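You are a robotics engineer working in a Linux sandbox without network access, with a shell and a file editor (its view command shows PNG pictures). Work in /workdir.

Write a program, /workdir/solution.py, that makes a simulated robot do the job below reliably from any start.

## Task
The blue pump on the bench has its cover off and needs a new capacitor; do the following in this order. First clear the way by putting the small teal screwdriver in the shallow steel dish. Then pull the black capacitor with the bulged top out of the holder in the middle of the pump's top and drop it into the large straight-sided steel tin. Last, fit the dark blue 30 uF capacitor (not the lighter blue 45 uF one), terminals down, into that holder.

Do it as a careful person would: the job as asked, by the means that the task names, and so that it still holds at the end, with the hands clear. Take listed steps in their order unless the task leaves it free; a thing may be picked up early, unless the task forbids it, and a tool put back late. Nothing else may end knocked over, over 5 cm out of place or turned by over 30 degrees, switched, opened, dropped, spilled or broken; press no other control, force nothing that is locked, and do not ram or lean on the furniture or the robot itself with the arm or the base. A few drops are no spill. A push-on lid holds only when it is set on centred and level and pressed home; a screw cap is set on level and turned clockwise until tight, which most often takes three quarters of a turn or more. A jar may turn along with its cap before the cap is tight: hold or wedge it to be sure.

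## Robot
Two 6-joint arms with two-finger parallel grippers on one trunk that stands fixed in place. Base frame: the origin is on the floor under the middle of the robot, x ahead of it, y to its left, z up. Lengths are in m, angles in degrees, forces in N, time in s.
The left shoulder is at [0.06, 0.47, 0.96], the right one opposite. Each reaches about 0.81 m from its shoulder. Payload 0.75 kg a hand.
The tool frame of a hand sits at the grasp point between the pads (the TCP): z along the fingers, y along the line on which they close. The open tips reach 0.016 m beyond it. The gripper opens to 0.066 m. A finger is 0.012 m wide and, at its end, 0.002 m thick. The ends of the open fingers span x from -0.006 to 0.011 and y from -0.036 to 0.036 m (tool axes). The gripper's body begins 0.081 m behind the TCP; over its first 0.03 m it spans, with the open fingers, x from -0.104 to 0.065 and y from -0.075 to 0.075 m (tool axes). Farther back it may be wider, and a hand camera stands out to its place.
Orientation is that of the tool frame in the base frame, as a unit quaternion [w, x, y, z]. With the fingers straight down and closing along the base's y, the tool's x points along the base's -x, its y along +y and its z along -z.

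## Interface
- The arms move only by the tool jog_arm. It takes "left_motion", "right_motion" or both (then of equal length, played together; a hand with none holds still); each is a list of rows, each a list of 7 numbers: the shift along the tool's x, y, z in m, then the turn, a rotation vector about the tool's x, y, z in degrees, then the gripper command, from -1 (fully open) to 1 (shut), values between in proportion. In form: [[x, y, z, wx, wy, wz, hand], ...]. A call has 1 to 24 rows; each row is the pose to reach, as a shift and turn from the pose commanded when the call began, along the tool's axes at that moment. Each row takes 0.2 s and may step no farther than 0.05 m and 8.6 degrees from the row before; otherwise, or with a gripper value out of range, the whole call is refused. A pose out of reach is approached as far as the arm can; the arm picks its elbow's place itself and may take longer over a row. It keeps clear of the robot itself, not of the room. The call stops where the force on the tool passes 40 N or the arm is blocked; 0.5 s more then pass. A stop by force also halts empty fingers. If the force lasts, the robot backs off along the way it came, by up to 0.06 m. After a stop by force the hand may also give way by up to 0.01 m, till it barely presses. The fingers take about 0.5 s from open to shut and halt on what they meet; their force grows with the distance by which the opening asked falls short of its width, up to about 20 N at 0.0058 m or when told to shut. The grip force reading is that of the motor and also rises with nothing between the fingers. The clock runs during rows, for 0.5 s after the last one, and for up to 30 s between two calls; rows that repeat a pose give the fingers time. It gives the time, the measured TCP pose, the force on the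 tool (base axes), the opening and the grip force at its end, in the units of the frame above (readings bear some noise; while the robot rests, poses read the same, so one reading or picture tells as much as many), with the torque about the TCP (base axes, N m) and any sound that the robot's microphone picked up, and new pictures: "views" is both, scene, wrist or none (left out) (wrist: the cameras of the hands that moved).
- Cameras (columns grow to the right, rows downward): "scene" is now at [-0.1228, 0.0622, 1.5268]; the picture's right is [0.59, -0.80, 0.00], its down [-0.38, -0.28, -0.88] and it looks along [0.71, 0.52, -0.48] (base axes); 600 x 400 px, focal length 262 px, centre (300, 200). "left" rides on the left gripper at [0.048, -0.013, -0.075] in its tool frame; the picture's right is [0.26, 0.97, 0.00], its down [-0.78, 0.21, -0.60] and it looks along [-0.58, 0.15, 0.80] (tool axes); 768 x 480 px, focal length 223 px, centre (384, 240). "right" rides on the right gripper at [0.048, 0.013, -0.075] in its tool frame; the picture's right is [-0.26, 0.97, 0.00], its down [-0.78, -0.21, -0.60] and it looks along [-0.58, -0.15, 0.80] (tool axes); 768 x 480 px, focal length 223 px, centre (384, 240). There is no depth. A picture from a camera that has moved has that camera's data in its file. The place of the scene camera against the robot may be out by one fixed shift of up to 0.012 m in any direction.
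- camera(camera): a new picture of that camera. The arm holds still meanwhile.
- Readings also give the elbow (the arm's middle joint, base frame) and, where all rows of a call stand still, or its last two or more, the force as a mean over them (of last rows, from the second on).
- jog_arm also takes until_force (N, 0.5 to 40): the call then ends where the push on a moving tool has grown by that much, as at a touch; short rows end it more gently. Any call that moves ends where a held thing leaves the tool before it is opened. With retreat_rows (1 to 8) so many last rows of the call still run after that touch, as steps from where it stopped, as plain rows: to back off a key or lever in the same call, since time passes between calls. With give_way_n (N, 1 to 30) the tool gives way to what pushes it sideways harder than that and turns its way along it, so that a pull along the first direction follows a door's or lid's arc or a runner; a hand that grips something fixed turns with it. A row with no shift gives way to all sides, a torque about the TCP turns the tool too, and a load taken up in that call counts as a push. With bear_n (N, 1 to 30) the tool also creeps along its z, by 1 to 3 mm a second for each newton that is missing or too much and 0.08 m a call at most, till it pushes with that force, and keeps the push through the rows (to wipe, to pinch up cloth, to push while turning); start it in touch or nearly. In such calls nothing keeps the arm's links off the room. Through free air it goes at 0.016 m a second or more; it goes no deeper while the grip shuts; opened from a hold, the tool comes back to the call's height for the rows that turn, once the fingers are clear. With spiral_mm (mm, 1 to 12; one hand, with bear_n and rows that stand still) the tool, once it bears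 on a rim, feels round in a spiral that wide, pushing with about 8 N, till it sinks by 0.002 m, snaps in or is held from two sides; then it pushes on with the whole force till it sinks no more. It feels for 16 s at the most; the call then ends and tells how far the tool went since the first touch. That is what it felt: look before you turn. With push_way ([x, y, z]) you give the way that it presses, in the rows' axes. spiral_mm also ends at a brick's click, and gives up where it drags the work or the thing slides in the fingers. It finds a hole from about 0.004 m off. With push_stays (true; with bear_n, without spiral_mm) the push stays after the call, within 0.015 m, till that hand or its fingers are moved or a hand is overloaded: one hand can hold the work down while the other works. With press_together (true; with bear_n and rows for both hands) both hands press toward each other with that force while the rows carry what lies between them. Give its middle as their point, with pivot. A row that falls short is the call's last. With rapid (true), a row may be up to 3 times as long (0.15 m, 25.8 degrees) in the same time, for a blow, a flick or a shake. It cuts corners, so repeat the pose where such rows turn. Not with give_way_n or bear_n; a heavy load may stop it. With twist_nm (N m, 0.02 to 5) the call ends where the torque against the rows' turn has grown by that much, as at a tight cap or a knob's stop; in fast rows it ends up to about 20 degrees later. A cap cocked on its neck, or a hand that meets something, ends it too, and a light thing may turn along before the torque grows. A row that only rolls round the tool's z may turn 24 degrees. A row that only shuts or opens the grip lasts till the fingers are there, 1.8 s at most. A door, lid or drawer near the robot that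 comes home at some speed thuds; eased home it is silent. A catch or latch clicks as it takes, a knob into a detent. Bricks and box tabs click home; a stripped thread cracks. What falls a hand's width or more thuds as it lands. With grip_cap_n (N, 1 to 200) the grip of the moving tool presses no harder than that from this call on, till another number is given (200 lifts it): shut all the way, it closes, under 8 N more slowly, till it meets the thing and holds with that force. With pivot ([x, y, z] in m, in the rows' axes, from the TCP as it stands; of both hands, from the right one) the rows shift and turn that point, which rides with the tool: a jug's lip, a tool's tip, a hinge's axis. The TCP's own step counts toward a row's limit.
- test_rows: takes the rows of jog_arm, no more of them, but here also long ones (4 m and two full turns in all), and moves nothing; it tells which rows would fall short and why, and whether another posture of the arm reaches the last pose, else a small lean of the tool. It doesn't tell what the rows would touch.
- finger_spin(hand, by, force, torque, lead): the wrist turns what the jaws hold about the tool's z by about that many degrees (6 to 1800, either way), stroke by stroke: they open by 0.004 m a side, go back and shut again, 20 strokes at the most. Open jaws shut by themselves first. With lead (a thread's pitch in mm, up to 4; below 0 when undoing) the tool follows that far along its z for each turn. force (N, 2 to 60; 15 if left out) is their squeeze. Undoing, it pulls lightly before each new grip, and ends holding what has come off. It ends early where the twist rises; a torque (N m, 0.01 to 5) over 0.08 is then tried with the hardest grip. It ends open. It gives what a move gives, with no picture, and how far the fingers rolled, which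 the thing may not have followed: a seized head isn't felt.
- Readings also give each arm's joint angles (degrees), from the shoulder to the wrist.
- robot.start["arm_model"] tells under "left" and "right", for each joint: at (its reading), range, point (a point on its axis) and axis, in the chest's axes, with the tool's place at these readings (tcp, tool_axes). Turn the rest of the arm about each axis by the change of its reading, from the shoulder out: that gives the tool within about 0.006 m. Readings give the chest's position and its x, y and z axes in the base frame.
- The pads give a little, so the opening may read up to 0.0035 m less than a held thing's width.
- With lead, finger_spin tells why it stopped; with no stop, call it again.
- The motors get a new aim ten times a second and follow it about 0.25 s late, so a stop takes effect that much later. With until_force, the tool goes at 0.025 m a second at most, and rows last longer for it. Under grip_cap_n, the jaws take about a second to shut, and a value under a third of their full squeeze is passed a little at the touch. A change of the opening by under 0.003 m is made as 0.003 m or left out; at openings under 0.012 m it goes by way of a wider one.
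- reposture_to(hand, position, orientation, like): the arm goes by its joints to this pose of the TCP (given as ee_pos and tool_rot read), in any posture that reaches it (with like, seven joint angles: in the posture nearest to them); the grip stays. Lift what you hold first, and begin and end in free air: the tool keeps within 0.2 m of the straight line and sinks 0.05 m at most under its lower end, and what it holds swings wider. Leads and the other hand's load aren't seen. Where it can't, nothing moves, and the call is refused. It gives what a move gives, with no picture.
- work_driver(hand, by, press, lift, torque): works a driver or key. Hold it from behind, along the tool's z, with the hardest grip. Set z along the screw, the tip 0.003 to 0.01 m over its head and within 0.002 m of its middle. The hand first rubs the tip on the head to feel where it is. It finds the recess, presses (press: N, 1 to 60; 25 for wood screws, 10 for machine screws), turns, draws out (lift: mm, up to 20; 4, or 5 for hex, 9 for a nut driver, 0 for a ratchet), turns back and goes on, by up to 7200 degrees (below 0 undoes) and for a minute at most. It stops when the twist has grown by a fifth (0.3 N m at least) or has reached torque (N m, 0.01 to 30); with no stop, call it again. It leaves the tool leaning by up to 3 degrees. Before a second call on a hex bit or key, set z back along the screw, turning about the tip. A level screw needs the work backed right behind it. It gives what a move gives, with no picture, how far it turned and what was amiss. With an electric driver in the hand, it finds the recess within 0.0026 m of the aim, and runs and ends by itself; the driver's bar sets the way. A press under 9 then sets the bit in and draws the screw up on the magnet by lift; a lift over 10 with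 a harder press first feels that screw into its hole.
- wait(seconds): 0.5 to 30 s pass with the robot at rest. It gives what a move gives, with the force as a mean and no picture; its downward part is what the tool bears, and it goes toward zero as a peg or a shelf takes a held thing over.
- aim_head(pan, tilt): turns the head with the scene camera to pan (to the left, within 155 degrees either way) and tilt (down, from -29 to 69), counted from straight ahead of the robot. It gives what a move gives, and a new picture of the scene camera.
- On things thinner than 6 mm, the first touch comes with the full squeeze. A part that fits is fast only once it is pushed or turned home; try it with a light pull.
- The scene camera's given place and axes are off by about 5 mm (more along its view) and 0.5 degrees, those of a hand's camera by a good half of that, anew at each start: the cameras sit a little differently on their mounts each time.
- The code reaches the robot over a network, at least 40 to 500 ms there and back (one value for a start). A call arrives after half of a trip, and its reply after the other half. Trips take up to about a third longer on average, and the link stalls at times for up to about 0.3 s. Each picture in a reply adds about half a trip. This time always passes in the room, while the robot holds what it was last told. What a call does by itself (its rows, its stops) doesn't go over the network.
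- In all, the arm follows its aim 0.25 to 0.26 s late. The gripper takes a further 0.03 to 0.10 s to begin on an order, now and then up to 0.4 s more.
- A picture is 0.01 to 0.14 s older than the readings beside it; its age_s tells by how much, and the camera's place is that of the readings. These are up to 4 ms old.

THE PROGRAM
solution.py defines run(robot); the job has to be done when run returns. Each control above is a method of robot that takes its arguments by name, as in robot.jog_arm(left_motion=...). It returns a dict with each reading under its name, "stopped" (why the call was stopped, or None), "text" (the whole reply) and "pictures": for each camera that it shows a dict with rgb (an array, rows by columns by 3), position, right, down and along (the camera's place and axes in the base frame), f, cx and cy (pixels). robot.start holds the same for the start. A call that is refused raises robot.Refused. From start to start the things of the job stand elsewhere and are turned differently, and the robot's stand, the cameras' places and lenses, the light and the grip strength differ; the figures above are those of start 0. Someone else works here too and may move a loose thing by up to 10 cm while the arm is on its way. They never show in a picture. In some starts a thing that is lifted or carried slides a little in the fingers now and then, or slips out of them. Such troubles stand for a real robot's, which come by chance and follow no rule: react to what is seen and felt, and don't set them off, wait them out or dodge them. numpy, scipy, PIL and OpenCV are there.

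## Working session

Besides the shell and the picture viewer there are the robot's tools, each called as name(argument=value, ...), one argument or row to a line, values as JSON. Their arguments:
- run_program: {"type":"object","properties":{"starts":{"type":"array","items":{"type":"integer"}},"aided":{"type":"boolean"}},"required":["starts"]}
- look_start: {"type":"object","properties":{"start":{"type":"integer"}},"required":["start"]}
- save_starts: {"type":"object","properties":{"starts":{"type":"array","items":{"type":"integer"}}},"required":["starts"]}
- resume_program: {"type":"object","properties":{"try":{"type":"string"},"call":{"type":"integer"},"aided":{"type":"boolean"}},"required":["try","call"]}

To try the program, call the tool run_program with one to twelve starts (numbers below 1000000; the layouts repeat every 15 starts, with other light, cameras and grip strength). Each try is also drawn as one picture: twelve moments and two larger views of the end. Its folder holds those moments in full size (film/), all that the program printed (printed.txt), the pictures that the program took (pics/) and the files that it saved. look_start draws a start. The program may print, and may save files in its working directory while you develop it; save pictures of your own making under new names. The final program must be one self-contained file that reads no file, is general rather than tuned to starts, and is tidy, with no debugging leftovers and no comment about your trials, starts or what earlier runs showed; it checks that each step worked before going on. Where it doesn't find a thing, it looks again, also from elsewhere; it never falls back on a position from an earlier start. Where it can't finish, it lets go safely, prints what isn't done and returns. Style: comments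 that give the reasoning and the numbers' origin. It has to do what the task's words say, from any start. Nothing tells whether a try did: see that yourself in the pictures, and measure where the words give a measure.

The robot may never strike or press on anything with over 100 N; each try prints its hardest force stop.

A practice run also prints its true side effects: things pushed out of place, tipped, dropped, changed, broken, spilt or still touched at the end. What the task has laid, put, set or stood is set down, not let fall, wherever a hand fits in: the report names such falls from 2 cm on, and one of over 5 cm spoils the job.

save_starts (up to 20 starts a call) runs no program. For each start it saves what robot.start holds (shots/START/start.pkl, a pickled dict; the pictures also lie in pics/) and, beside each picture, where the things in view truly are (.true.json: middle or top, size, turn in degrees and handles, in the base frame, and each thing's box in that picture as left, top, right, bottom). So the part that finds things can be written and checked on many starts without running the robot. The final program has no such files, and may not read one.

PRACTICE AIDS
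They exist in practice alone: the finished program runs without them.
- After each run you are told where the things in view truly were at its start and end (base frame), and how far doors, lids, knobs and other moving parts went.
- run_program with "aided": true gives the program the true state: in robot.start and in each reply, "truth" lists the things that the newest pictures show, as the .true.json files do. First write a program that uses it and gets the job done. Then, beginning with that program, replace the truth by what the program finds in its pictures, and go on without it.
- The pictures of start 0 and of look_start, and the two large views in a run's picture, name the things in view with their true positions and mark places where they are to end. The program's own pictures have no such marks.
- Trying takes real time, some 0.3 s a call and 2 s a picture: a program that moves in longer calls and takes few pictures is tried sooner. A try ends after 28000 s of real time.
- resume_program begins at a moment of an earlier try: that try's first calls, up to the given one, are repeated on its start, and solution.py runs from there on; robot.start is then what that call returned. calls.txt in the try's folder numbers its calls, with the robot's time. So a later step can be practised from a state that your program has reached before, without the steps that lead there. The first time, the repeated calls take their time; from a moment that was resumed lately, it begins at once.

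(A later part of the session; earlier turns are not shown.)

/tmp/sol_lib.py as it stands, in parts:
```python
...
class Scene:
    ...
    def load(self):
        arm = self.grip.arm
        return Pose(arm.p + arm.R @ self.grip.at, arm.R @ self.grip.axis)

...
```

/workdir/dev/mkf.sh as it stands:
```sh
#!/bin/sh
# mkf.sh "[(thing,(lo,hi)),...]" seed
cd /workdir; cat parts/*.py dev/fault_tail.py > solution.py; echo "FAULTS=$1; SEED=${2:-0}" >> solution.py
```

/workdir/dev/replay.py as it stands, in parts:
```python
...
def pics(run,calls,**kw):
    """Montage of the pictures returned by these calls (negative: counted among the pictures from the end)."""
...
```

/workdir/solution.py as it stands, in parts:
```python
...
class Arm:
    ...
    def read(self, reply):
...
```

```bash
cd /workdir && (V=1 timeout 400 python3 -m dev.mc nb 3 0 1 2 3 4 5 6 7 8 9 10 11 > /tmp/s1.txt 2>&1 & V=1 timeout 400 python3 -m dev.mc ob 3 0 1 2 3 4 5 6 7 8 9 10 11 > /tmp/s2.txt 2>&1; wait); cat /tmp/s1.txt /tmp/s2.txt | cut -c1-200
```

```text
0 uv [  85 -321] hd -40 gap 121 l hold -0.019  pitch 81 2.2+1.5 relay 27s
0 uv [  37 -233] hd -106 gap 79 l hold 0.026  pitch 62 2.2+0.6  25s
0 uv [-152  133] hd -125 gap 73 l hold 0.026  pitch 62 3.0+0.6  25s
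1 uv [-165  -57] hd 5 gap 41 l hold -0.021  pitch 85 2.4+1.8 relay 34s
1 uv [-122   62] hd 33 gap 14 l hold -0.018  pitch 77 2.8+2.9 relay 19s
1 uv [-143   41] hd 103 gap 26 l hold 0.027  pitch 70 2.6+1.8  13s
2 uv [-176   70] hd -111 gap 76 l hold 0.026  pitch 62 3.0+0.6  10s
2 uv [  63 -140] hd 130 gap 20 NONE 6s
2 uv [-198  -45] hd -81 gap 42 l hold 0.027  pitch 70 4.1+1.7  20s
3 uv [  51 -245] hd 79 gap 117 r hold -0.014  pitch 45 2.1+1.5 relay 29s
3 uv [  31 -284] hd -91 gap 87 r hold 0.027  pitch 74 2.8+3.1  20s
3 uv [-181   54] hd 119 gap 61 l hold 0.027  pitch 70 3.0+1.8  16s
4 uv [ -10 -191] hd -141 gap 14 l hold 0.029 tight pitch 66 6.9+1.8  8s
4 uv [  -4 -163] hd 81 gap 28 l hold -0.020 tight pitch 75 5.0+2.1 relay 8s
4 uv [ -37 -292] hd -56 gap 25 l hold -0.016  pitch 65 2.6+2.9 relay 12s
5 uv [  -1 -149] hd -73 gap 16 l hold 0.026  pitch 62 3.6+0.6  21s
5 uv [-106  -83] hd -111 gap 3 l hold 0.027  pitch 70 4.7+1.7  23s
5 uv [  36 -238] hd -42 gap 83 l hold -0.020  pitch 90 2.1+1.5 relay 31s
0 uv [  85 -321] hd -40 gap 86 l hold -0.016  pitch 62 2.2+1.2  18s
0 uv [  37 -233] hd -106 gap 35 l hold 0.018  pitch 77 2.1+1.4  28s
0 uv [-152  133] hd -125 gap 74 l hold 0.018  pitch 77 2.1+1.4  23s
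1 uv [-165  -57] hd 5 gap 41 r hold -0.016  pitch 62 2.2+1.2  19s
1 uv [-122   62] hd 33 gap 14 r hold -0.014  pitch 49 1.3+3.1  11s
1 uv [-143   41] hd 103 gap 26 r hold -0.019 tight pitch 63 6.1+2.4  17s
2 uv [-176   70] hd -111 gap 76 l hold -0.016  pitch 65 2.4+1.7  10s
2 uv [  63 -140] hd 130 gap 21 NONE 5s
2 uv [-198  -45] hd -81 gap 43 r hold 0.016  pitch 66 2.3+1.7  14s
3 uv [  31 -284] hd -91 gap 4 r hold 0.018  pitch 77 2.9+1.5  16s
3 uv [-181   54] hd 119 gap 61 r hold -0.018  pitch 73 4.6+1.9  19s
3 uv [ -10 -191] hd -141 gap 20 r hold 0.018  pitch 77 2.7+1.5  10s
4 uv [ -37 -292] hd -56 gap 26 l hold -0.016  pitch 62 2.6+1.4  8s
4 uv [-106  -83] hd -66 gap 0 l hold -0.018 tight pitch 40 5.1+3.7  8s
4 uv [  36 -238] hd 2 gap 62 l hold -0.014  pitch 45 3.5+3.4  5s
5 uv [-163    3] hd 79 gap 47 l hold 0.021  pitch 77 3.6+1.8  21s
5 uv [ -82 -272] hd -157 gap 8 l hold -0.020 tight pitch 85 4.1+2.4  15s
5 uv [-83 136] hd 77 gap 15 l hold -0.020 tight pitch 65 5.9+2.4  22s
6 uv [-81 118] hd -68 gap 10 l hold -0.019 tight pitch 63 4.9+2.0  11s
6 uv [ -49 -391] hd -42 gap 7 r hold 0.021  pitch 85 2.8+1.8  21s
6 uv [  91 -243] hd -2 gap 62 NONE 4s
7 uv [ -67 -285] hd 44 gap 20 l hold -0.020 tight pitch 85 3.9+2.4  17s
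7 uv [-121   67] hd 134 gap 6 l hold 0.016  pitch 66 2.5+1.7  14s
7 uv [  28 -385] hd -94 gap 44 l hold -0.016  pitch 62 2.2+1.2  11s
8 uv [-133  -91] hd -179 gap 15 l hold 0.019 tight pitch 77 4.6+2.0  32s
```

```bash
cd /workdir && cp -r parts parts_v7 && cat dev/fault_tail.py && sh dev/mkf.sh "[(2,(0.05,0.45))]" 3 && python3 -c "import ast;ast.parse(open('solution.py').read())" && tail -1 solution.py
```

```text
import sys, time
sys.path.insert(0,'/workdir')
from dev.rec import Rec, fmt
import hashlib
_run=run
class Faulty(Rec):
    """Practice only: slackens the grip once, when the load has gone a given way."""
    job=None
    def jog_arm(s,**kw):
        job=s.job; key=[k for k in kw if k.endswith('_motion')][0]
        if job.held and s.faults and job.held is job.things[s.faults[0][0]]:
            rows=kw[key]; arm=job.grip.arm
            gone=s.gone+np.cumsum(np.linalg.norm(np.diff(np.r_[[[0,0,0]],np.array(rows)[:,:3]],axis=0),axis=1))
            if gone[-1]>s.faults[0][1]:
                k=int(np.argmax(gone>s.faults[0][1])); s.faults.pop(0); s.gone=0
                last=rows[k][:6]; slack=1-2*(arm.width+.008)/.066
                kw={key:rows[:min(k+1,14)]+[last+[1.]]*2+[last+[slack]]*4+[last+[1.]]*3}
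                o=s._r.jog_arm(**kw); o['stopped']=o['stopped'] or 'stopped: FAULT'
                s.log.append(('jog_arm',kw,o)); return o
            s.gone=gone[-1]
        elif not job.held: s.gone=0
        o=s._r.jog_arm(**kw); s.log.append(('jog_arm',kw,o)); return o
def run(robot):
    robot=Faulty(robot); f=open('trace.txt','w')
    rnd=np.random.default_rng(int(hashlib.md5(np.asarray(robot.start['pictures']['scene']['rgb']).tobytes()).hexdigest()[:8],16)+SEED)
    robot.faults=[(k,rnd.uniform(*r)) for k,r in FAULTS]; robot.gone=0
    print('FAULTS',[(k,round(d,3)) for k,d in robot.faults])
    init=Job.__init__
    def ini(self,*a): init(self,*a); robot.job=self
    Job.__init__=ini
    def note(self,*a): print(len(robot.log)-1,*map(fmt,a),file=f,flush=True)
    Scene.note=note
    try: _run(robot)
    except Exception as e:
        import traceback; traceback.print_exc(file=f); print('CRASH',repr(e),[x.name for x in traceback.extract_tb(e.__traceback__)][2:])
    finally: robot.save(); print('cpu %.0f'%time.process_time(),file=f,flush=True)
FAULTS=[(2,(0.05,0.45))]; SEED=3
```

run_program(
  starts=[2,5,8,9,11,13],
  aided=true,
)

```text
start 2: the program ran to its end; ended at 269 s after 151 calls; force stops 0; side effects: none; picture: runs/029_start2/film.png
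truly, at the start (base frame, m): small screwdriver middle [0.475, 0.121, 1.1], turned 180.0 degrees; nut dish middle [0.385, -0.02, 0.801], turned 90.0 degrees; bulged capacitor middle [0.52, 0.17, 1.094], turned 130.0 degrees; scrap tin middle [0.388, -0.198, 0.825], turned 20.0 degrees; new dark blue thirty microfarad capacitor middle [0.566, -0.114, 0.822], turned 161.0 degrees; vice jaw middle [0.42, -0.605, 0.85], slid to 0.0 (shut 0.0, open 0.08); blue pump cord middle [0.569, 0.35, 0.897]; vice screw bar middle [0.42, -0.68, 0.826], turned to -0.0 degrees (shut 0.0, open 200.0); blue submersible pump middle [0.522, 0.209, 0.947], turned 90.0 degrees
truly, at the end (base frame, m): small screwdriver middle [0.386, -0.023, 0.801], turned 156.0 degrees; nut dish middle [0.385, -0.02, 0.801], turned 90.0 degrees; bulged capacitor middle [0.396, -0.204, 0.829], turned 104.0 degrees; scrap tin middle [0.388, -0.198, 0.825], turned 20.0 degrees; new dark blue thirty microfarad capacitor middle [0.519, 0.169, 1.091], turned 16.0 degrees; blue pump capacitor holder top [0.52, 0.17, 1.049], turned 90.0 degrees; blue pump plug middle [0.456, 0.55, 0.95], turned 90.0 degrees; blue pump cord middle [0.569, 0.35, 0.897]; vice jaw middle [0.42, -0.605, 0.85], slid to 0.0 (shut 0.0, open 0.08); blue submersible pump middle [0.522, 0.209, 0.947], turned 90.0 degrees; oil jug middle [0.502, 0.65, 0.838], turned 90.0 degrees; vice screw bar middle [0.42, -0.68, 0.826], turned to -0.0 degrees (shut 0.0, open 200.0)
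truly, parts that move: vice jaw slides from 0 (shut) to 80 (open) mm: 0 at the start, 0 to 0 on the way, 0 at the end; vice screw bar turns from 0 (shut) to 200 (open) degrees: -0 at the start, -0 to -0 on the way, -0 at the end; blue pump impeller turns from 0 (shut) to 360 (open) degrees: 0 at the start, 0 to 0 on the way, -0 at the end; inner race of the new bearing turns from 0 (shut) to 360 (open) degrees: -0 at the start, -0 to -0 on the way, -0 at the end
FAULTS [(2, 0.067)]
Trying again, as the right arm was stopped: FAULT.
All three steps are done.

start 5: the program ran to its end; ended at 450 s after 179 calls; force stops 0; side effects: none; picture: runs/029_start5/film.png
truly, at the start (base frame, m): small screwdriver middle [0.321, 0.775, 1.1], turned -135.0 degrees; nut dish middle [0.344, 0.594, 0.801], turned -47.0 degrees; bulged capacitor middle [0.318, 0.841, 1.094], turned 175.0 degrees; scrap tin middle [0.522, 0.502, 0.825], turned -53.0 degrees; new dark blue thirty microfarad capacitor middle [0.503, 0.655, 0.822], turned 116.0 degrees; blue submersible pump middle [0.292, 0.87, 0.947], turned 135.0 degrees; blue pump cord middle [0.226, 1.003, 0.897]; blue pump plug middle [0.005, 1.065, 0.95], turned 135.0 degrees
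truly, at the end (base frame, m): small screwdriver middle [0.335, 0.588, 0.801], turned -170.0 degrees; nut dish middle [0.344, 0.594, 0.801], turned -47.0 degrees; bulged capacitor middle [0.522, 0.501, 0.829], turned 76.0 degrees; scrap tin middle [0.522, 0.502, 0.825], turned -53.0 degrees; new dark blue thirty microfarad capacitor middle [0.319, 0.84, 1.091], turned -14.0 degrees
truly, parts that move: blue pump impeller turns from 0 (shut) to 360 (open) degrees: -0 at the start, -0 to -0 on the way, -0 at the end; vice jaw slides from 0 (shut) to 80 (open) mm: 0 at the start, 0 to 0 on the way, 0 at the end; inner race of the new bearing turns from 0 (shut) to 360 (open) degrees: -0 at the start, -0 to -0 on the way, -0 at the end; vice screw bar turns from 0 (shut) to 200 (open) degrees: -0 at the start, -0 to -0 on the way, -0 at the end
FAULTS [(2, 0.344)]
Trying again, as the screwdriver has moved.
Trying again, as the left arm was stopped in row 5 (left hand): the held thing left the tool; the commanded pose is now the measured one.
Trying again, as the left arm was stopped: FAULT.
All three steps are done.

start 8: the program ran to its end; ended at 418 s after 159 calls; force stops 0; side effects: none; picture: runs/029_start8/film.png
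truly, at the start (base frame, m): small screwdriver middle [0.321, 0.775, 1.1], turned -135.0 degrees; nut dish middle [0.378, 0.617, 0.801], turned 61.0 degrees; bulged capacitor middle [0.318, 0.841, 1.094], turned 175.0 degrees; scrap tin middle [0.478, 0.453, 0.825], turned 165.0 degrees; new dark blue thirty microfarad capacitor middle [0.615, 0.694, 0.822], turned -110.0 degrees
truly, at the end (base frame, m): small screwdriver middle [0.375, 0.614, 0.801], turned -96.0 degrees; nut dish middle [0.378, 0.617, 0.801], turned 61.0 degrees; bulged capacitor middle [0.478, 0.452, 0.829], turned 20.0 degrees; scrap tin middle [0.478, 0.453, 0.825], turned 165.0 degrees; new dark blue thirty microfarad capacitor middle [0.317, 0.841, 1.091], turned -133.0 degrees
truly, parts that move: blue pump impeller turns from 0 (shut) to 360 (open) degrees: -0 at the start, -0 to -0 on the way, -0 at the end; vice jaw slides from 0 (shut) to 80 (open) mm: 0 at the start, 0 to 0 on the way, 0 at the end; inner race of the new bearing turns from 0 (shut) to 360 (open) degrees: -0 at the start, -0 to -0 on the way, -0 at the end; vice screw bar turns from 0 (shut) to 200 (open) degrees: -0 at the start, -0 to -0 on the way, -0 at the end
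FAULTS [(2, 0.277)]
Trying again, as the left arm was stopped: FAULT.
Trying again, as the spot on the bench is not free.
Trying again, as the spot on the bench is not free.
Trying again, as the spot on the bench is not free.
All three steps are done.

start 9: the program ran to its end; ended at 309 s after 162 calls; force stops 1, the hardest at 40 N; side effects: none; picture: runs/029_start9/film.png
truly, at the start (base frame, m): small screwdriver middle [0.475, 0.221, 1.1], turned 180.0 degrees; nut dish middle [0.369, 0.075, 0.801], turned -165.0 degrees; bulged capacitor middle [0.52, 0.27, 1.094], turned 130.0 degrees; scrap tin middle [0.399, -0.112, 0.825], turned 71.0 degrees; new dark blue thirty microfarad capacitor middle [0.568, 0.01, 0.822], turned -115.0 degrees; vice jaw middle [0.42, -0.505, 0.85], slid to 0.0 (shut 0.0, open 0.08); vice screw bar middle [0.42, -0.58, 0.826], turned to -0.0 degrees (shut 0.0, open 200.0); blue submersible pump middle [0.522, 0.309, 0.947], turned 90.0 degrees; blue pump cord middle [0.569, 0.45, 0.897]
truly, at the end (base frame, m): small screwdriver middle [0.371, 0.074, 0.801], turned -146.0 degrees; nut dish middle [0.369, 0.075, 0.801], turned -165.0 degrees; bulged capacitor middle [0.403, -0.114, 0.829], turned 66.0 degrees; scrap tin middle [0.4, -0.112, 0.825], turned 71.0 degrees; new dark blue thirty microfarad capacitor middle [0.52, 0.271, 1.091], turned -79.0 degrees; blue pump plug middle [0.456, 0.65, 0.95], turned 90.0 degrees; vice jaw middle [0.42, -0.505, 0.85], slid to 0.0 (shut 0.0, open 0.08); blue pump cord middle [0.569, 0.45, 0.897]; blue submersible pump middle [0.522, 0.309, 0.947], turned 90.0 degrees; vice screw bar middle [0.42, -0.58, 0.826], turned to -0.0 degrees (shut 0.0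, open 200.0)
truly, parts that move: vice jaw slides from 0 (shut) to 80 (open) mm: 0 at the start, 0 to 0 on the way, 0 at the end; vice screw bar turns from 0 (shut) to 200 (open) degrees: -0 at the start, -0 to -0 on the way, -0 at the end; blue pump impeller turns from 0 (shut) to 360 (open) degrees: 0 at the start, 0 to 0 on the way, 0 at the end
FAULTS [(2, 0.191)]
Trying again, as the left arm was stopped in row 1 (left hand): the held thing left the tool; the commanded pose is now the measured one.
Trying again, as the left arm was stopped: FAULT.
Trying again, as the left arm was stopped in row 2 (left hand): the force on the tool passed its limit at 40 N (the readings are from after the stop); the commanded pose is now the measured one.
All three steps are done.

start 11: the program ran to its end; ended at 528 s after 206 calls; force stops 0; side effects: none; picture: runs/029_start11/film.png
truly, at the start (base frame, m): small screwdriver middle [0.392, 0.705, 1.1], turned -135.0 degrees; nut dish middle [0.45, 0.559, 0.801], turned -144.0 degrees; bulged capacitor middle [0.389, 0.771, 1.094], turned 175.0 degrees; scrap tin middle [0.559, 0.373, 0.825], turned -20.0 degrees; new dark blue thirty microfarad capacitor middle [0.593, 0.651, 0.822], turned 101.0 degrees; blue submersible pump middle [0.363, 0.8, 0.947], turned 135.0 degrees
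truly, at the end (base frame, m): small screwdriver middle [0.449, 0.561, 0.801], turned -126.0 degrees; nut dish middle [0.45, 0.559, 0.801], turned -144.0 degrees; bulged capacitor middle [0.582, 0.365, 0.832], turned 33.0 degrees; scrap tin middle [0.56, 0.372, 0.825], turned -20.0 degrees; new dark blue thirty microfarad capacitor middle [0.399, 0.78, 1.12], turned -63.0 degrees; blue pump capacitor holder top [0.389, 0.771, 1.049], turned 135.0 degrees; blue submersible pump middle [0.363, 0.8, 0.947], turned 135.0 degrees
truly, parts that move: blue pump impeller turns from 0 (shut) to 360 (open) degrees: 0 at the start, 0 to 0 on the way, 0 at the end; vice jaw slides from 0 (shut) to 80 (open) mm: 0 at the start, 0 to 0 on the way, 0 at the end; inner race of the new bearing turns from 0 (shut) to 360 (open) degrees: -0 at the start, -0 to -0 on the way, -0 at the end; vice screw bar turns from 0 (shut) to 200 (open) degrees: -0 at the start, -0 to -0 on the way, -0 at the end
FAULTS [(2, 0.383)]
Trying again, as the left arm was stopped: FAULT.
Trying again, as the left arm was stopped in row 6 (left hand): the held thing left the tool; the commanded pose is now the measured one.
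Trying again, as the spot on the bench is not free.
Trying again, as the spot on the bench is not free.
Trying again, as the spot on the bench is not free.
Trying again, as the spot on the bench is not free.
Trying again, as the spot on the bench is not free.
Trying again, as the spot on the bench is not free.
Trying again, as the spot on the bench is not free.
Trying again, as the spot on the bench is not free.
Trying again, as the spot on the bench is not free.
Trying again, as the spot on the bench is not free.
Trying again, as the 30 uF capacitor has moved.
Trying again, as the 30 uF capacitor has moved.
Trying again, as the 30 uF capacitor has moved.
Not done: fit the 30 uF capacitor.

start 13: the program ran to its end; ended at 357 s after 196 calls; force stops 0; side effects: none; picture: runs/029_start13/film.png
truly, at the start (base frame, m): nut dish middle [0.449, 0.627, 0.801], turned -125.0 degrees; scrap tin middle [0.587, 0.503, 0.825], turned -107.0 degrees; new dark blue thirty microfarad capacitor middle [0.649, 0.692, 0.822], turned -93.0 degrees
truly, at the end (base frame, m): small screwdriver middle [0.441, 0.622, 0.801], turned -76.0 degrees; nut dish middle [0.449, 0.627, 0.801], turned -125.0 degrees; bulged capacitor middle [0.591, 0.498, 0.829], turned 44.0 degrees; scrap tin middle [0.587, 0.503, 0.825], turned -107.0 degrees; new dark blue thirty microfarad capacitor middle [0.391, 0.841, 1.091], turned -52.0 degrees
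truly, parts that move: blue pump impeller turns from 0 (shut) to 360 (open) degrees: 0 at the start, 0 to 0 on the way, 0 at the end; inner race of the new bearing turns from 0 (shut) to 360 (open) degrees: -0 at the start, -0 to -0 on the way, -0 at the end; vice jaw slides from 0 (shut) to 80 (open) mm: 0 at the start, 0 to 0 on the way, 0 at the end; vice screw bar turns from 0 (shut) to 200 (open) degrees: -0 at the start, -0 to -0 on the way, -0 at the end
FAULTS [(2, 0.306)]
Trying again, as the dish is not where it was.
Trying again, as the left arm was stopped: FAULT.
Trying again, as the 30 uF capacitor is not where it was.
All three steps are done.
```

```bash
cd /workdir && cat dev/tr.sh; grep -n "trouble\|plan" runs/029_start11/trace.txt | cut -c1-190; echo; W=170 dev/tr.sh 029_start11 165 210
```

```text
#!/bin/sh
# short trace: tr.sh run [first] [last]
awk -v a=${2:-0} -v b=${3:-9999} '$1+0>=a && $1+0<=b' runs/$1/trace.txt | sed -E 's/([0-9]\.[0-9]{3})[0-9]/\1/g; s/0\.([0-9]{3})/.\1/g; s/30 uF capacitor/new/; s/bulged capacitor/old/; s/screwdriver/drv/' | cut -c1-${W:-150}
8:5 plan 1.25 0.82 0.43 left 148.00 0.00  True [0.4780 0.5695 0.7920] 0.00 90.00
12:7 plan 1.63 1.10 0.53 left 152.00 0.00  True [0.4780 0.5695 0.7920] 0.00 48.00
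20:16 plan 0.68 None 0.68 left 152.00 0.00  True [0.4780 0.5695 0.7920] 0.00 48.00
22:20 plan 0.58 None 0.58 left 152.00 0.00  True [0.4484 0.5537 0.7920] 0.00 60.00
27:28 plan 1.51 0.71 0.81 left 40.00 0.00  True [0.5688 0.3678 0.7850] 0.03 -90.00
30:32 plan 1.45 0.64 0.81 left 40.00 0.00  True [0.5688 0.3678 0.7850] 0.03 -90.00
37:42 plan 1.09 None 1.09 left 37.59 0.00  True [0.5688 0.3678 0.7850] 0.03 -84.43
40:47 plan 0.78 None 0.78 left 42.99 0.00  True [0.5549 0.3743 0.7850] 0.03 -89.47
46:54 plan 1.15 0.88 0.27 left 36.00 0.00  True [0.3907 0.7670 1.0490] 0.00 18.00
49:57 plan 1.15 0.91 0.24 left 40.00 0.00  True [0.3907 0.7670 1.0490] 0.00 18.00
56:67 plan 0.52 None 0.52 left 40.10 0.00  True [0.3907 0.7670 1.0490] 0.00 78.25
57:68 trouble the left arm was stopped: FAULT
60:72 plan 23.50 3.42 1.25 left -180.00 0.00  False [0.2922 0.6067 0.7800] 0.00 90.00
63:75 plan 20.39 3.09 1.33 left -180.00 0.00  False [0.5922 0.5767 0.7800] 0.00 90.00
70:85 plan inf None 1.88 left -168.92 0.00  False [0.5922 0.5767 0.7800] 0.00 -132.56
71:86 trouble the left arm was stopped in row 6 (left hand): the held thing left the tool; the commanded pose is now the measured one
72:88 plan 23.47 3.12 1.33 left -180.00 0.00  False [0.5922 0.5767 0.7800] 0.00 90.00
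75:90 plan 12.57 3.20 1.25 left -180.00 0.00  False [0.2922 0.6067 0.7800] 0.00 90.00
82:101 plan inf None 1.59 left -176.50 0.00  False [0.5922 0.5767 0.7800] 0.00 90.89
84:103 trouble the spot on the bench is not free
85:104 plan inf None 1.59 left 3.51 0.00  False [0.6522 0.5167 0.7800] 0.00 -46.25
87:106 trouble the spot on the bench is not free
88:107 plan inf None 1.44 left 6.03 0.00  False [0.6522 0.5767 0.7800] 0.00 43.61
90:109 trouble the spot on the bench is not free
91:110 plan inf None 1.56 left 6.80 0.00  False [0.5922 0.6367 0.7800] 0.00 88.87
93:112 trouble the spot on the bench is not free
94:113 plan inf None 1.81 left 8.29 0.00  False [0.2922 0.6067 0.7800] 0.00 -86.30
96:117 trouble the spot on the bench is not free
97:118 plan inf None 2.33 left 8.94 0.00  False [0.7122 0.5167 0.7800] 0.00 -0.37
99:122 trouble the spot on the bench is not free
100:123 plan inf None 2.00 left 9.79 0.00  False [0.6822 0.4567 0.7800] 0.00 -45.10
102:125 trouble the spot on the bench is not free
103:126 plan inf None 1.60 left 11.10 0.00  False [0.5922 0.5167 0.7800] 0.00 -89.94
105:128 trouble the spot on the bench is not free
106:129 plan inf None 2.25 left 11.79 0.00  False [0.7422 0.4567 0.7800] 0.00 -0.45
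108:131 trouble the spot on the bench is not free
109:132 plan inf None 1.79 left 13.41 0.00  False [0.2022 0.7567 0.7800] 0.00 88.63
111:138 trouble the spot on the bench is not free
112:139 plan 1.11 None 1.11 left 14.75 0.00  True [0.3907 0.7670 1.0490] 0.00 29.95
115:144 plan 0.87 None 0.87 left 14.75 0.00  True [0.3864 0.7643 1.0490] 0.00 59.95
170:185 plan 3.10 2.28 0.82 left 28.00 0.00  True [0.3889 0.7634 1.0490] 0.00 108.00
175:188 plan 2.99 2.04 0.95 left 28.00 0.00  True [0.3865 0.7660 1.0490] 0.00 84.00
180:190 trouble the 30 uF capacitor has moved
181:191 plan 1.38 0.86 0.52 left 36.00 0.00  True [0.3883 0.7651 1.0490] 0.00 102.00
186:194 plan 3.15 2.46 0.70 left 28.00 0.00  True [0.3903 0.7644 1.0490] 0.00 78.00
191:197 trouble the 30 uF capacitor has moved
192:198 plan 1.35 1.05 0.30 left 40.00 0.00  True [0.3885 0.7637 1.0490] 0.00 24.00
197:201 plan 2.85 2.07 0.78 left 28.00 0.00  True [0.3896 0.7650 1.0490] 0.00 78.00
202:204 trouble the 30 uF capacitor has moved

165 load 0.49 [-.057 -.001 .020] [.930 -.025 -.364]
165 deck 0.82 [.388 .763 1.092] [.003 .001 1.000] [0.2 0.3 0.6 -1.6 -0.6 2.7]
165 foot [-0.9 -1.4 3.6] [-0.7 1.2 57.3]
167 load 0.44 [-.057 -.001 .020] [.934 -.017 -.355]
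167 deck 0.86 [.388 .763 1.092] [.001 .000 1.000] [0.2 0.3 0.6 -1.5 -0.6 2.7]
167 foot [0.3 -1.0 3.2] [-0.1 0.8 57.3]
169 load 0.42 [-.053 -.000 .015] [.901 -.091 -.423]
169 deck 0.86 [.388 .763 1.093] [.001 .001 1.000] [0.2 0.3 0.6 -1.4 -0.6 2.7]
169 foot [0.2 1.2 2.4] [0.3 0.1 57.3]
171 load 0.42 [-.053 -.000 .015] [.902 -.093 -.421]
171 deck 0.84 [.388 .763 1.092] [.001 .001 1.000] [0.2 0.3 0.6 -1.5 -0.6 2.7]
171 foot [0.7 0.7 3.5] [0.2 -0.6 57.3]
173 load 0.47 [-.057 -.001 .019] [.929 -.043 -.366]
173 deck 0.85 [.388 .763 1.092] [.002 .000 1.000] [0.2 0.3 0.6 -1.4 -0.6 2.7]
173 foot [0.1 -1.3 3.9] [-0.8 0.4 57.3]
175 load 0.46 [-.056 -.001 .020] [.930 -.007 -.366]
175 deck 0.83 [.388 .763 1.093] [.001 .001 1.000] [0.2 0.3 0.6 -1.4 -0.6 2.7]
175 foot [-.350 .701 1.550] [1.7 -0.1 57.3]
177 load 0.52 [-.059 -.001 .021] [.936 -.016 -.351]
177 deck 0.79 [.388 .763 1.092] [.001 .001 1.000] [0.2 0.3 0.6 -1.4 -0.6 2.7]
177 foot [1.1 -0.4 -6.7] [0.5 2.0 57.3]
179 load 0.47 [-.085 -.000 .026] [.934 -.007 -.355]
179 deck 0.55 [.387 .763 1.091] [.001 .004 1.000] [0.2 0.3 0.6 -1.4 -0.6 2.7]
179 foot [-2.3 -2.9 -38.0] [1.1 -0.3 57.3]
181 load 0.42 [-.086 -.001 .029] [.936 .001 -.351]
181 deck 0.56 [.388 .764 1.095] [-.000 -.001 1.000] [0.2 0.3 0.5 -1.1 -0.6 2.6]
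181 foot [-3.5 -1.1 -63.2] [1.0 -0.8 57.3]
185 deck 0.60 [.388 .763 1.093] [.009 -.004 .999] [0.2 0.3 0.7 -1.5 -0.8 2.7]
185 holder new 0.59 [.018 .027 -.010] [.004 .000 1.000]
185 new ((0.86 [.399 .773 1.113] [.559 .829 .000]) (0.83 [.388 .754 1.134] [.000 .000 1.000]) (0.82 [.403 .780 1.113] [.559 .829 .000]) (0.67 [.384 .748 1.134] [.000 .000
185 new 18 (0.72 [.402 .785 1.092] [.526 .850 -.001])
185 plan 3.10 2.28 0.82 left 28.00 0.00  True [.388 .763 1.049] 0.00 108.00
188 deck 0.80 [.384 .769 1.094] [.012 -.012 .999] [0.3 0.2 0.6 -0.6 -0.9 2.2]
188 holder new 0.57 [.013 .014 .014] [.035 -.021 .999]
188 new ((0.84 [.397 .777 1.113] [.559 .829 .000]) (0.81 [.400 .782 1.113] [.559 .829 .000]) (0.81 [.386 .756 1.134] [.000 .000 1.000]) (0.63 [.384 .752 1.134] [.000 .000
188 new 25 (0.72 [.402 .794 1.094] [-.495 -.868 -.011])
188 plan 2.99 2.04 0.95 left 28.00 0.00  True [.386 .766 1.049] 0.00 84.00
190 deck 0.69 [.387 .767 1.096] [.001 -.006 1.000] [.168 .318 .415 -.928 -.863 1.983]
190 holder new 0.54 [.015 .022 .018] [.124 -.067 .989]
190 new ((0.75 [.404 .784 1.113] [.559 .829 .000]) (0.64 [.406 .788 1.113] [.559 .829 .000]) (0.62 [.384 .746 1.134] [.000 .000 1.000]) (0.47 [.382 .742 1.134] [.000 .000
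190 new 5 (0.68 [.396 .774 1.109] [.164 -.070 .984])
190 trouble the new has moved
191 plan 1.38 0.86 0.52 left 36.00 0.00  True [.388 .765 1.049] 0.00 102.00
194 deck 0.59 [.391 .765 1.093] [-.001 -.017 .999] [0.2 0.3 0.8 -1.3 -0.9 2.0]
194 holder new 0.57 [.014 .023 -.016] [.004 .002 1.000]
194 new ((0.81 [.398 .772 1.113] [.500 .866 .000]) (0.78 [.391 .752 1.134] [.000 .000 1.000]) (0.74 [.398 .770 1.113] [.500 .866 .000]) (0.68 [.391 .751 1.134] [.000 .000
194 new 33 (0.70 [.401 .783 1.094] [.467 .883 .003])
194 plan 3.15 2.46 0.70 left 28.00 0.00  True [.390 .764 1.049] 0.00 78.00
197 deck 0.66 [.388 .763 1.093] [.005 .002 1.000] [0.2 0.3 0.7 -1.5 -0.6 2.0]
197 holder new 0.33 [.009 .017 .021] [.011 -.004 .999]
197 new ((0.80 [.403 .779 1.113] [.559 .829 .000]) (0.66 [.405 .787 1.113] [.500 .866 .000]) (0.63 [.386 .745 1.134] [.000 .000 1.000]) (0.45 [.384 .740 1.134] [.000 .000
197 new 3 (0.67 [.396 .773 1.107] [.186 -.059 .980])
197 trouble the new has moved
198 plan 1.35 1.05 0.30 left 40.00 0.00  True [.388 .763 1.049] 0.00 24.00
201 deck 0.62 [.389 .764 1.092] [.000 -.005 1.000] [0.2 0.4 0.7 -1.6 -0.7 2.0]
201 holder new 0.60 [.011 .010 .011] [.026 -.014 .999]
201 new ((0.80 [.389 .754 1.134] [.000 .000 1.000]) (0.79 [.397 .771 1.113] [.559 .829 .000]) (0.71 [.397 .770 1.113] [.559 .829 .000]) (0.68 [.389 .753 1.134] [.000 .000
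201 new 22 (0.69 [.401 .785 1.089] [.519 .854 .004])
201 plan 2.85 2.07 0.78 left 28.00 0.00  True [.389 .765 1.049] 0.00 78.00
204 deck 0.70 [.387 .764 1.093] [.006 .009 .999] [.163 .361 .629 -1.459 -.638 1.942]
204 holder new 0.46 [.015 .022 .018] [.110 -.060 .992]
204 new ((0.77 [.403 .782 1.113] [.559 .829 .000]) (0.66 [.405 .786 1.113] [.559 .829 .000]) (0.63 [.384 .746 1.134] [.000 .000 1.000]) (0.49 [.382 .743 1.134] [.000 .000
204 new 4 (0.68 [.395 .773 1.108] [.159 -.066 .984])
204 trouble the new has moved
```

```bash
cd /workdir && grep -n "trouble\|plan" runs/029_start9/trace.txt | cut -c1-190;  grep -n "trouble\|plan" runs/029_start8/trace.txt | cut -c1-190
```

```text
8:5 plan 1.74 1.39 0.35 left 144.00 0.00  True [0.3739 0.0711 0.7920] 0.00 36.00
12:7 plan 1.84 1.52 0.33 left 140.00 0.00  True [0.3739 0.0711 0.7920] 0.00 36.00
20:16 plan 0.48 None 0.48 left 140.00 0.00  True [0.3739 0.0711 0.7920] 0.00 36.00
22:19 plan 0.37 None 0.37 left 140.00 0.00  True [0.3622 0.0675 0.7920] 0.00 36.00
27:27 plan 1.60 0.77 0.83 left 40.00 0.00  True [0.4037 -0.1228 0.7850] 0.03 -84.00
30:30 plan 1.52 0.70 0.83 left 40.00 0.00  True [0.4037 -0.1228 0.7850] 0.03 -84.00
37:41 plan 1.15 None 1.15 left 39.51 0.00  True [0.4037 -0.1228 0.7850] 0.03 -35.12
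40:44 plan 0.84 None 0.84 left 41.18 0.00  True [0.3833 -0.1235 0.7850] 0.03 -40.52
46:53 plan 1.42 1.09 0.33 left 44.00 0.00  True [0.5153 0.2558 1.0490] 0.00 -60.00
49:55 plan 1.34 1.01 0.33 left 44.00 0.00  True [0.5153 0.2558 1.0490] 0.00 -60.00
56:66 trouble the left arm was stopped in row 1 (left hand): the held thing left the tool; the commanded pose is now the measured one
57:68 plan 1.36 0.99 0.37 left 44.00 0.00  True [0.5153 0.2558 1.0490] 0.00 -60.00
60:70 plan 1.42 1.04 0.38 left 44.00 0.00  True [0.5153 0.2558 1.0490] 0.00 -60.00
67:81 plan 0.59 None 0.59 left 43.36 0.00  True [0.5153 0.2558 1.0490] 0.00 -60.10
68:82 trouble the left arm was stopped: FAULT
71:86 plan 9.10 8.37 0.73 left 28.00 0.00  True [0.5153 0.2558 1.0490] 0.00 -60.00
74:89 plan inf 5.82 2.87 left -152.00 0.00  False [0.3432 0.3760 0.7800] 0.00 -135.00
79:100 trouble the left arm was stopped in row 2 (left hand): the force on the tool passed its limit at 40 N (the readings are from after the stop); the commanded pose is now the measured on
80:101 plan inf None 3.21 left -152.00 0.00  False [0.3432 0.3760 0.7800] 0.00 -135.00
85:116 plan 2.68 2.11 0.56 left 28.00 0.00  True [0.5153 0.2558 1.0490] 0.00 -60.00
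88:122 plan 2.89 2.24 0.65 left 28.00 0.00  True [0.5153 0.2558 1.0490] 0.00 30.00
95:132 plan 0.90 None 0.90 left 28.20 0.00  True [0.5153 0.2558 1.0490] 0.00 29.16
98:139 plan 0.74 None 0.74 left 31.87 0.00  True [0.5129 0.2548 1.0490] 0.00 35.44
8:5 plan 1.99 1.60 0.39 left 140.00 0.00  True [0.3867 0.6288 0.7920] 0.00 78.00
12:7 plan 1.83 1.44 0.39 left 140.00 0.00  True [0.3867 0.6288 0.7920] 0.00 78.00
20:16 plan 0.56 None 0.56 left 140.00 0.00  True [0.3867 0.6288 0.7920] 0.00 78.00
22:19 plan 0.43 None 0.43 left 140.00 0.00  True [0.3803 0.6193 0.7920] 0.00 84.00
27:27 plan 1.55 0.75 0.80 left 40.00 0.00  True [0.4865 0.4545 0.7850] 0.03 -90.00
30:30 plan 1.43 0.63 0.80 left 40.00 0.00  True [0.4865 0.4545 0.7850] 0.03 -90.00
37:40 plan 1.27 None 1.27 left 38.18 0.00  True [0.4865 0.4545 0.7850] 0.03 -89.36
40:45 plan 0.90 None 0.90 left 39.31 0.00  True [0.4842 0.4532 0.7850] 0.03 -89.62
46:52 plan 1.16 0.89 0.27 left 36.00 0.00  True [0.3189 0.8458 1.0490] 0.00 18.00
49:56 plan 1.05 0.77 0.27 left 36.00 0.00  True [0.3189 0.8458 1.0490] 0.00 18.00
56:66 plan 0.46 None 0.46 left 36.05 0.00  True [0.3189 0.8458 1.0490] 0.00 108.24
57:68 trouble the left arm was stopped: FAULT
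60:72 plan 2.76 2.13 0.63 left 28.00 0.00  True [0.3189 0.8458 1.0490] 0.00 18.00
63:76 plan inf 1.46 1.42 left -40.00 0.00  False [0.6086 0.4435 0.7800] 0.00 -90.00
70:88 plan inf None 1.70 left -40.60 0.00  False [0.6086 0.4435 0.7800] 0.00 -89.27
72:93 trouble the spot on the bench is not free
73:94 plan inf None 3.11 left -40.34 0.00  False [0.5486 0.6235 0.7800] 0.00 -88.83
75:96 trouble the spot on the bench is not free
76:97 plan inf None 2.93 left -40.56 0.00  False [0.2186 0.7135 0.7800] 0.00 -44.20
78:103 trouble the spot on the bench is not free
79:104 plan inf None 3.74 left -39.96 0.00  False [0.6086 0.5035 0.7800] 0.00 90.74
84:121 plan 2.72 2.07 0.65 left 28.00 0.00  True [0.3189 0.8458 1.0490] 0.00 18.00
87:123 plan 2.82 2.21 0.61 left 28.00 0.00  True [0.3189 0.8458 1.0490] 0.00 108.00
94:134 plan 0.93 None 0.93 left 26.94 0.00  True [0.3189 0.8458 1.0490] 0.00 107.99
97:137 plan 0.73 None 0.73 left 28.69 0.00  True [0.3158 0.8419 1.0490] 0.00 108.51
```

```bash
cd /workdir && W=170 dev/tr.sh 029_start11 68 146 | grep -v trouble; python3 - <<'EOF'
from dev.replay import *
log=pickle.load(open('runs/029_start11/r_log.pkl','rb'))
has=[i for i,l in enumerate(log) if l[2].get('pictures')]
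print(has)
for i in has:
    t=[t for t in log[i][2]['truth'] if t['name']==CAP]
    if t and i>66: print(i,t[0]['centre'],t[0].get('tilt'),end='; ')
pics('runs/029_start11',[c for c in has if c in (72,75,84,90,100,103,106,112,128,143,177,185)],cols=3)
EOF
```

```text
72 new ((0.91 [.661 .603 .800] [-.927 .374 .000]) (0.72 [.670 .600 .800] [-.951 .309 .000]) (0.64 [.627 .603 .821] [.000 .000 1.000]) (0.55 [.635 .601 .821] [.000 .000 1.
72 new 18 (0.86 [.651 .605 .808] [-.925 .379 -.004])
72 plan 23.50 3.42 1.25 left -180.00 0.00  False [.292 .606 .780] 0.00 90.00
75 new ((0.61 [.644 .603 .800] [-.866 .500 .000]) (0.48 [.669 .609 .800] [-.694 .719 .000]) (0.48 [.625 .603 .821] [.000 .000 1.000]) (0.35 [.648 .609 .821] [.000 .000 1.
75 new 12 (0.88 [.656 .605 .801] [-.924 .380 -.022])
75 plan 20.39 3.09 1.33 left -180.00 0.00  False [.592 .576 .780] 0.00 90.00
77 new ((0.91 [.655 .604 .800] [-.927 .374 .000]) (0.85 [.662 .603 .800] [-.927 .374 .000]) (0.63 [.623 .605 .821] [.000 .000 1.000]) (0.55 [.628 .604 .821] [.000 .000 1.
77 new 16 (0.81 [.650 .608 .797] [.928 -.370 .009])
79 new ((0.89 [.655 .603 .800] [-.898 .438 .000]) (0.83 [.669 .600 .800] [-.951 .309 .000]) (0.43 [.610 .607 .821] [.000 .000 1.000]) (0.30 [.618 .605 .821] [.000 .000 1.
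79 new 9 (0.76 [.651 .607 .799] [.927 -.372 .000])
85 load 0.68 [-.022 -.002 -.004] [-.977 .086 .191]
85 slid -5.46
85 plan inf None 1.88 left -168.92 0.00  False [.592 .576 .780] 0.00 -132.56
88 plan 23.47 3.12 1.33 left -180.00 0.00  False [.592 .576 .780] 0.00 90.00
90 new ((0.90 [.650 .607 .800] [-.829 .559 .000]) (0.51 [.631 .606 .821] [.000 .000 1.000]) (0.44 [.659 .614 .800] [-.743 .669 .000]) (0.30 [.639 .612 .821] [.000 .000 1.
90 new 19 (0.90 [.656 .605 .794] [-.840 .540 -.028])
90 plan 12.57 3.20 1.25 left -180.00 0.00  False [.292 .606 .780] 0.00 90.00
93 new ((0.89 [.652 .607 .800] [-.829 .559 .000]) (0.62 [.621 .613 .821] [.000 .000 1.000]) (0.43 [.667 .615 .800] [-.951 .309 .000]) (0.28 [.631 .617 .821] [.000 .000 1.
93 new 14 (0.82 [.646 .611 .801] [.845 -.533 -.005])
95 new ((0.83 [.663 .600 .800] [-.866 .500 .000]) (0.82 [.649 .604 .800] [-.743 .669 .000]) (0.47 [.606 .616 .821] [.000 .000 1.000]) (0.30 [.613 .614 .821] [.000 .000 1.
95 new 10 (0.75 [.647 .610 .801] [-.835 .547 -.042])
101 load 0.58 [-.036 .000 .003] [-.997 .028 .061]
101 slid 2.66
101 plan inf None 1.59 left -176.50 0.00  False [.592 .576 .780] 0.00 90.89
103 load 0.62 [-.048 -.000 .004] [.997 -.021 -.061]
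104 plan inf None 1.59 left 3.51 0.00  False [.652 .516 .780] 0.00 -46.25
106 load 0.56 [-.051 .000 .007] [.994 -.024 -.105]
107 plan inf None 1.44 left 6.03 0.00  False [.652 .576 .780] 0.00 43.61
109 load 0.54 [-.051 .001 .006] [.992 -.019 -.118]
110 plan inf None 1.56 left 6.80 0.00  False [.592 .636 .780] 0.00 88.87
112 load 0.54 [-.051 .001 .005] [.989 -.013 -.144]
113 plan inf None 1.81 left 8.29 0.00  False [.292 .606 .780] 0.00 -86.30
117 load 0.58 [-.050 .001 .005] [.987 -.006 -.155]
118 plan inf None 2.33 left 8.94 0.00  False [.712 .516 .780] 0.00 -0.37
122 load 0.56 [-.049 .001 .006] [.985 -.001 -.170]
123 plan inf None 2.00 left 9.79 0.00  False [.682 .456 .780] 0.00 -45.10
125 load 0.56 [-.051 .000 .006] [.981 .000 -.192]
126 plan inf None 1.60 left 11.10 0.00  False [.592 .516 .780] 0.00 -89.94
128 load 0.56 [-.051 -.001 .011] [.978 -.014 -.204]
129 plan inf None 2.25 left 11.79 0.00  False [.742 .456 .780] 0.00 -0.45
131 load 0.53 [-.058 -.000 .013] [.972 -.006 -.232]
132 plan inf None 1.79 left 13.41 0.00  False [.202 .756 .780] 0.00 88.63
138 load 0.49 [-.056 .000 .017] [.967 .003 -.254]
139 plan 1.11 None 1.11 left 14.75 0.00  True [.390 .767 1.049] 0.00 29.95
144 load 0.39 [-.056 .000 .017] [.920 -.027 -.389]
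144 deck 0.88 [.385 .764 1.092] [-.000 .003 1.000] [0.0 0.2 0.7 -1.1 -1.0 2.2]
144 plan 0.87 None 0.87 left 14.75 0.00  True [.386 .764 1.049] 0.00 59.95
[0, 1, 2, 5, 7, 9, 11, 16, 20, 22, 28, 32, 34, 36, 41, 47, 49, 54, 57, 59, 61, 67, 72, 75, 77, 79, 85, 90, 93, 95, 101, 103, 106, 109, 112, 117, 122, 125, 128, 131, 138, 144, 150, 152, 154, 155, 157, 159, 161, 163, 165, 167, 169, 171, 173, 175, 177, 179, 181, 185, 188, 190, 194, 197, 201, 204]
67 [0.592, 0.65, 0.853] 0; 72 [0.656, 0.612, 0.8] 90; 75 [0.656, 0.612, 0.8] 90; 77 [0.656, 0.612, 0.8] 90; 79 [0.656, 0.612, 0.8] 90; 85 [0.656, 0.611, 0.83] 90; 90 [0.65, 0.615, 0.8] 90; 93 [0.65, 0.615, 0.8] 90; 95 [0.65, 0.615, 0.8] 90; 101 [0.65, 0.613, 0.833] 90; 103 [0.59, 0.587, 0.865] 97; 106 [0.64, 0.535, 0.864] 87; 109 [0.635, 0.567, 0.859] 85; 112 [0.595, 0.619, 0.866] 85; 117 [0.291, 0.586, 0.865] 93; 122 [0.692, 0.518, 0.853] 84; 125 [0.667, 0.474, 0.855] 83; 128 [0.593, 0.543, 0.865] 95; 131 [0.721, 0.464, 0.868] 75; 138 [0.2, 0.727, 0.865] 96; 144 [0.391, 0.771, 1.205] 180; 150 [0.382, 0.772, 1.181] 179; 152 [0.385, 0.768, 1.184] 179; 154 [0.388, 0.768, 1.174] 179; 155 [0.388, 0.768, 1.173] 179; 157 [0.387, 0.769, 1.165] 180; 159 [0.387, 0.766, 1.164] 178; 161 [0.39, 0.762, 1.165] 171; 163 [0.389, 0.769, 1.171] 173; 165 [0.388, 0.769, 1.171] 173; 167 [0.39, 0.769, 1.17] 173; 169 [0.39, 0.77, 1.17] 173; 171 [0.391, 0.769, 1.171] 174; 173 [0.39, 0.768, 1.17] 173; 175 [0.39, 0.769, 1.168] 173; 177 [0.39, 0.77, 1.162] 172; 179 [0.389, 0.769, 1.156] 174; 181 [0.388, 0.769, 1.134] 173; 185 [0.399, 0.78, 1.12] 152; 188 [0.399, 0.78, 1.12] 152; 190 [0.399, 0.78, 1.12] 152; 194 [0.399, 0.78, 1.12] 152; 197 [0.399, 0.78, 1.12] 152; 201 [0.399, 0.78, 1.12] 152; 204 [0.399, 0.78, 1.12] 152; 
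```

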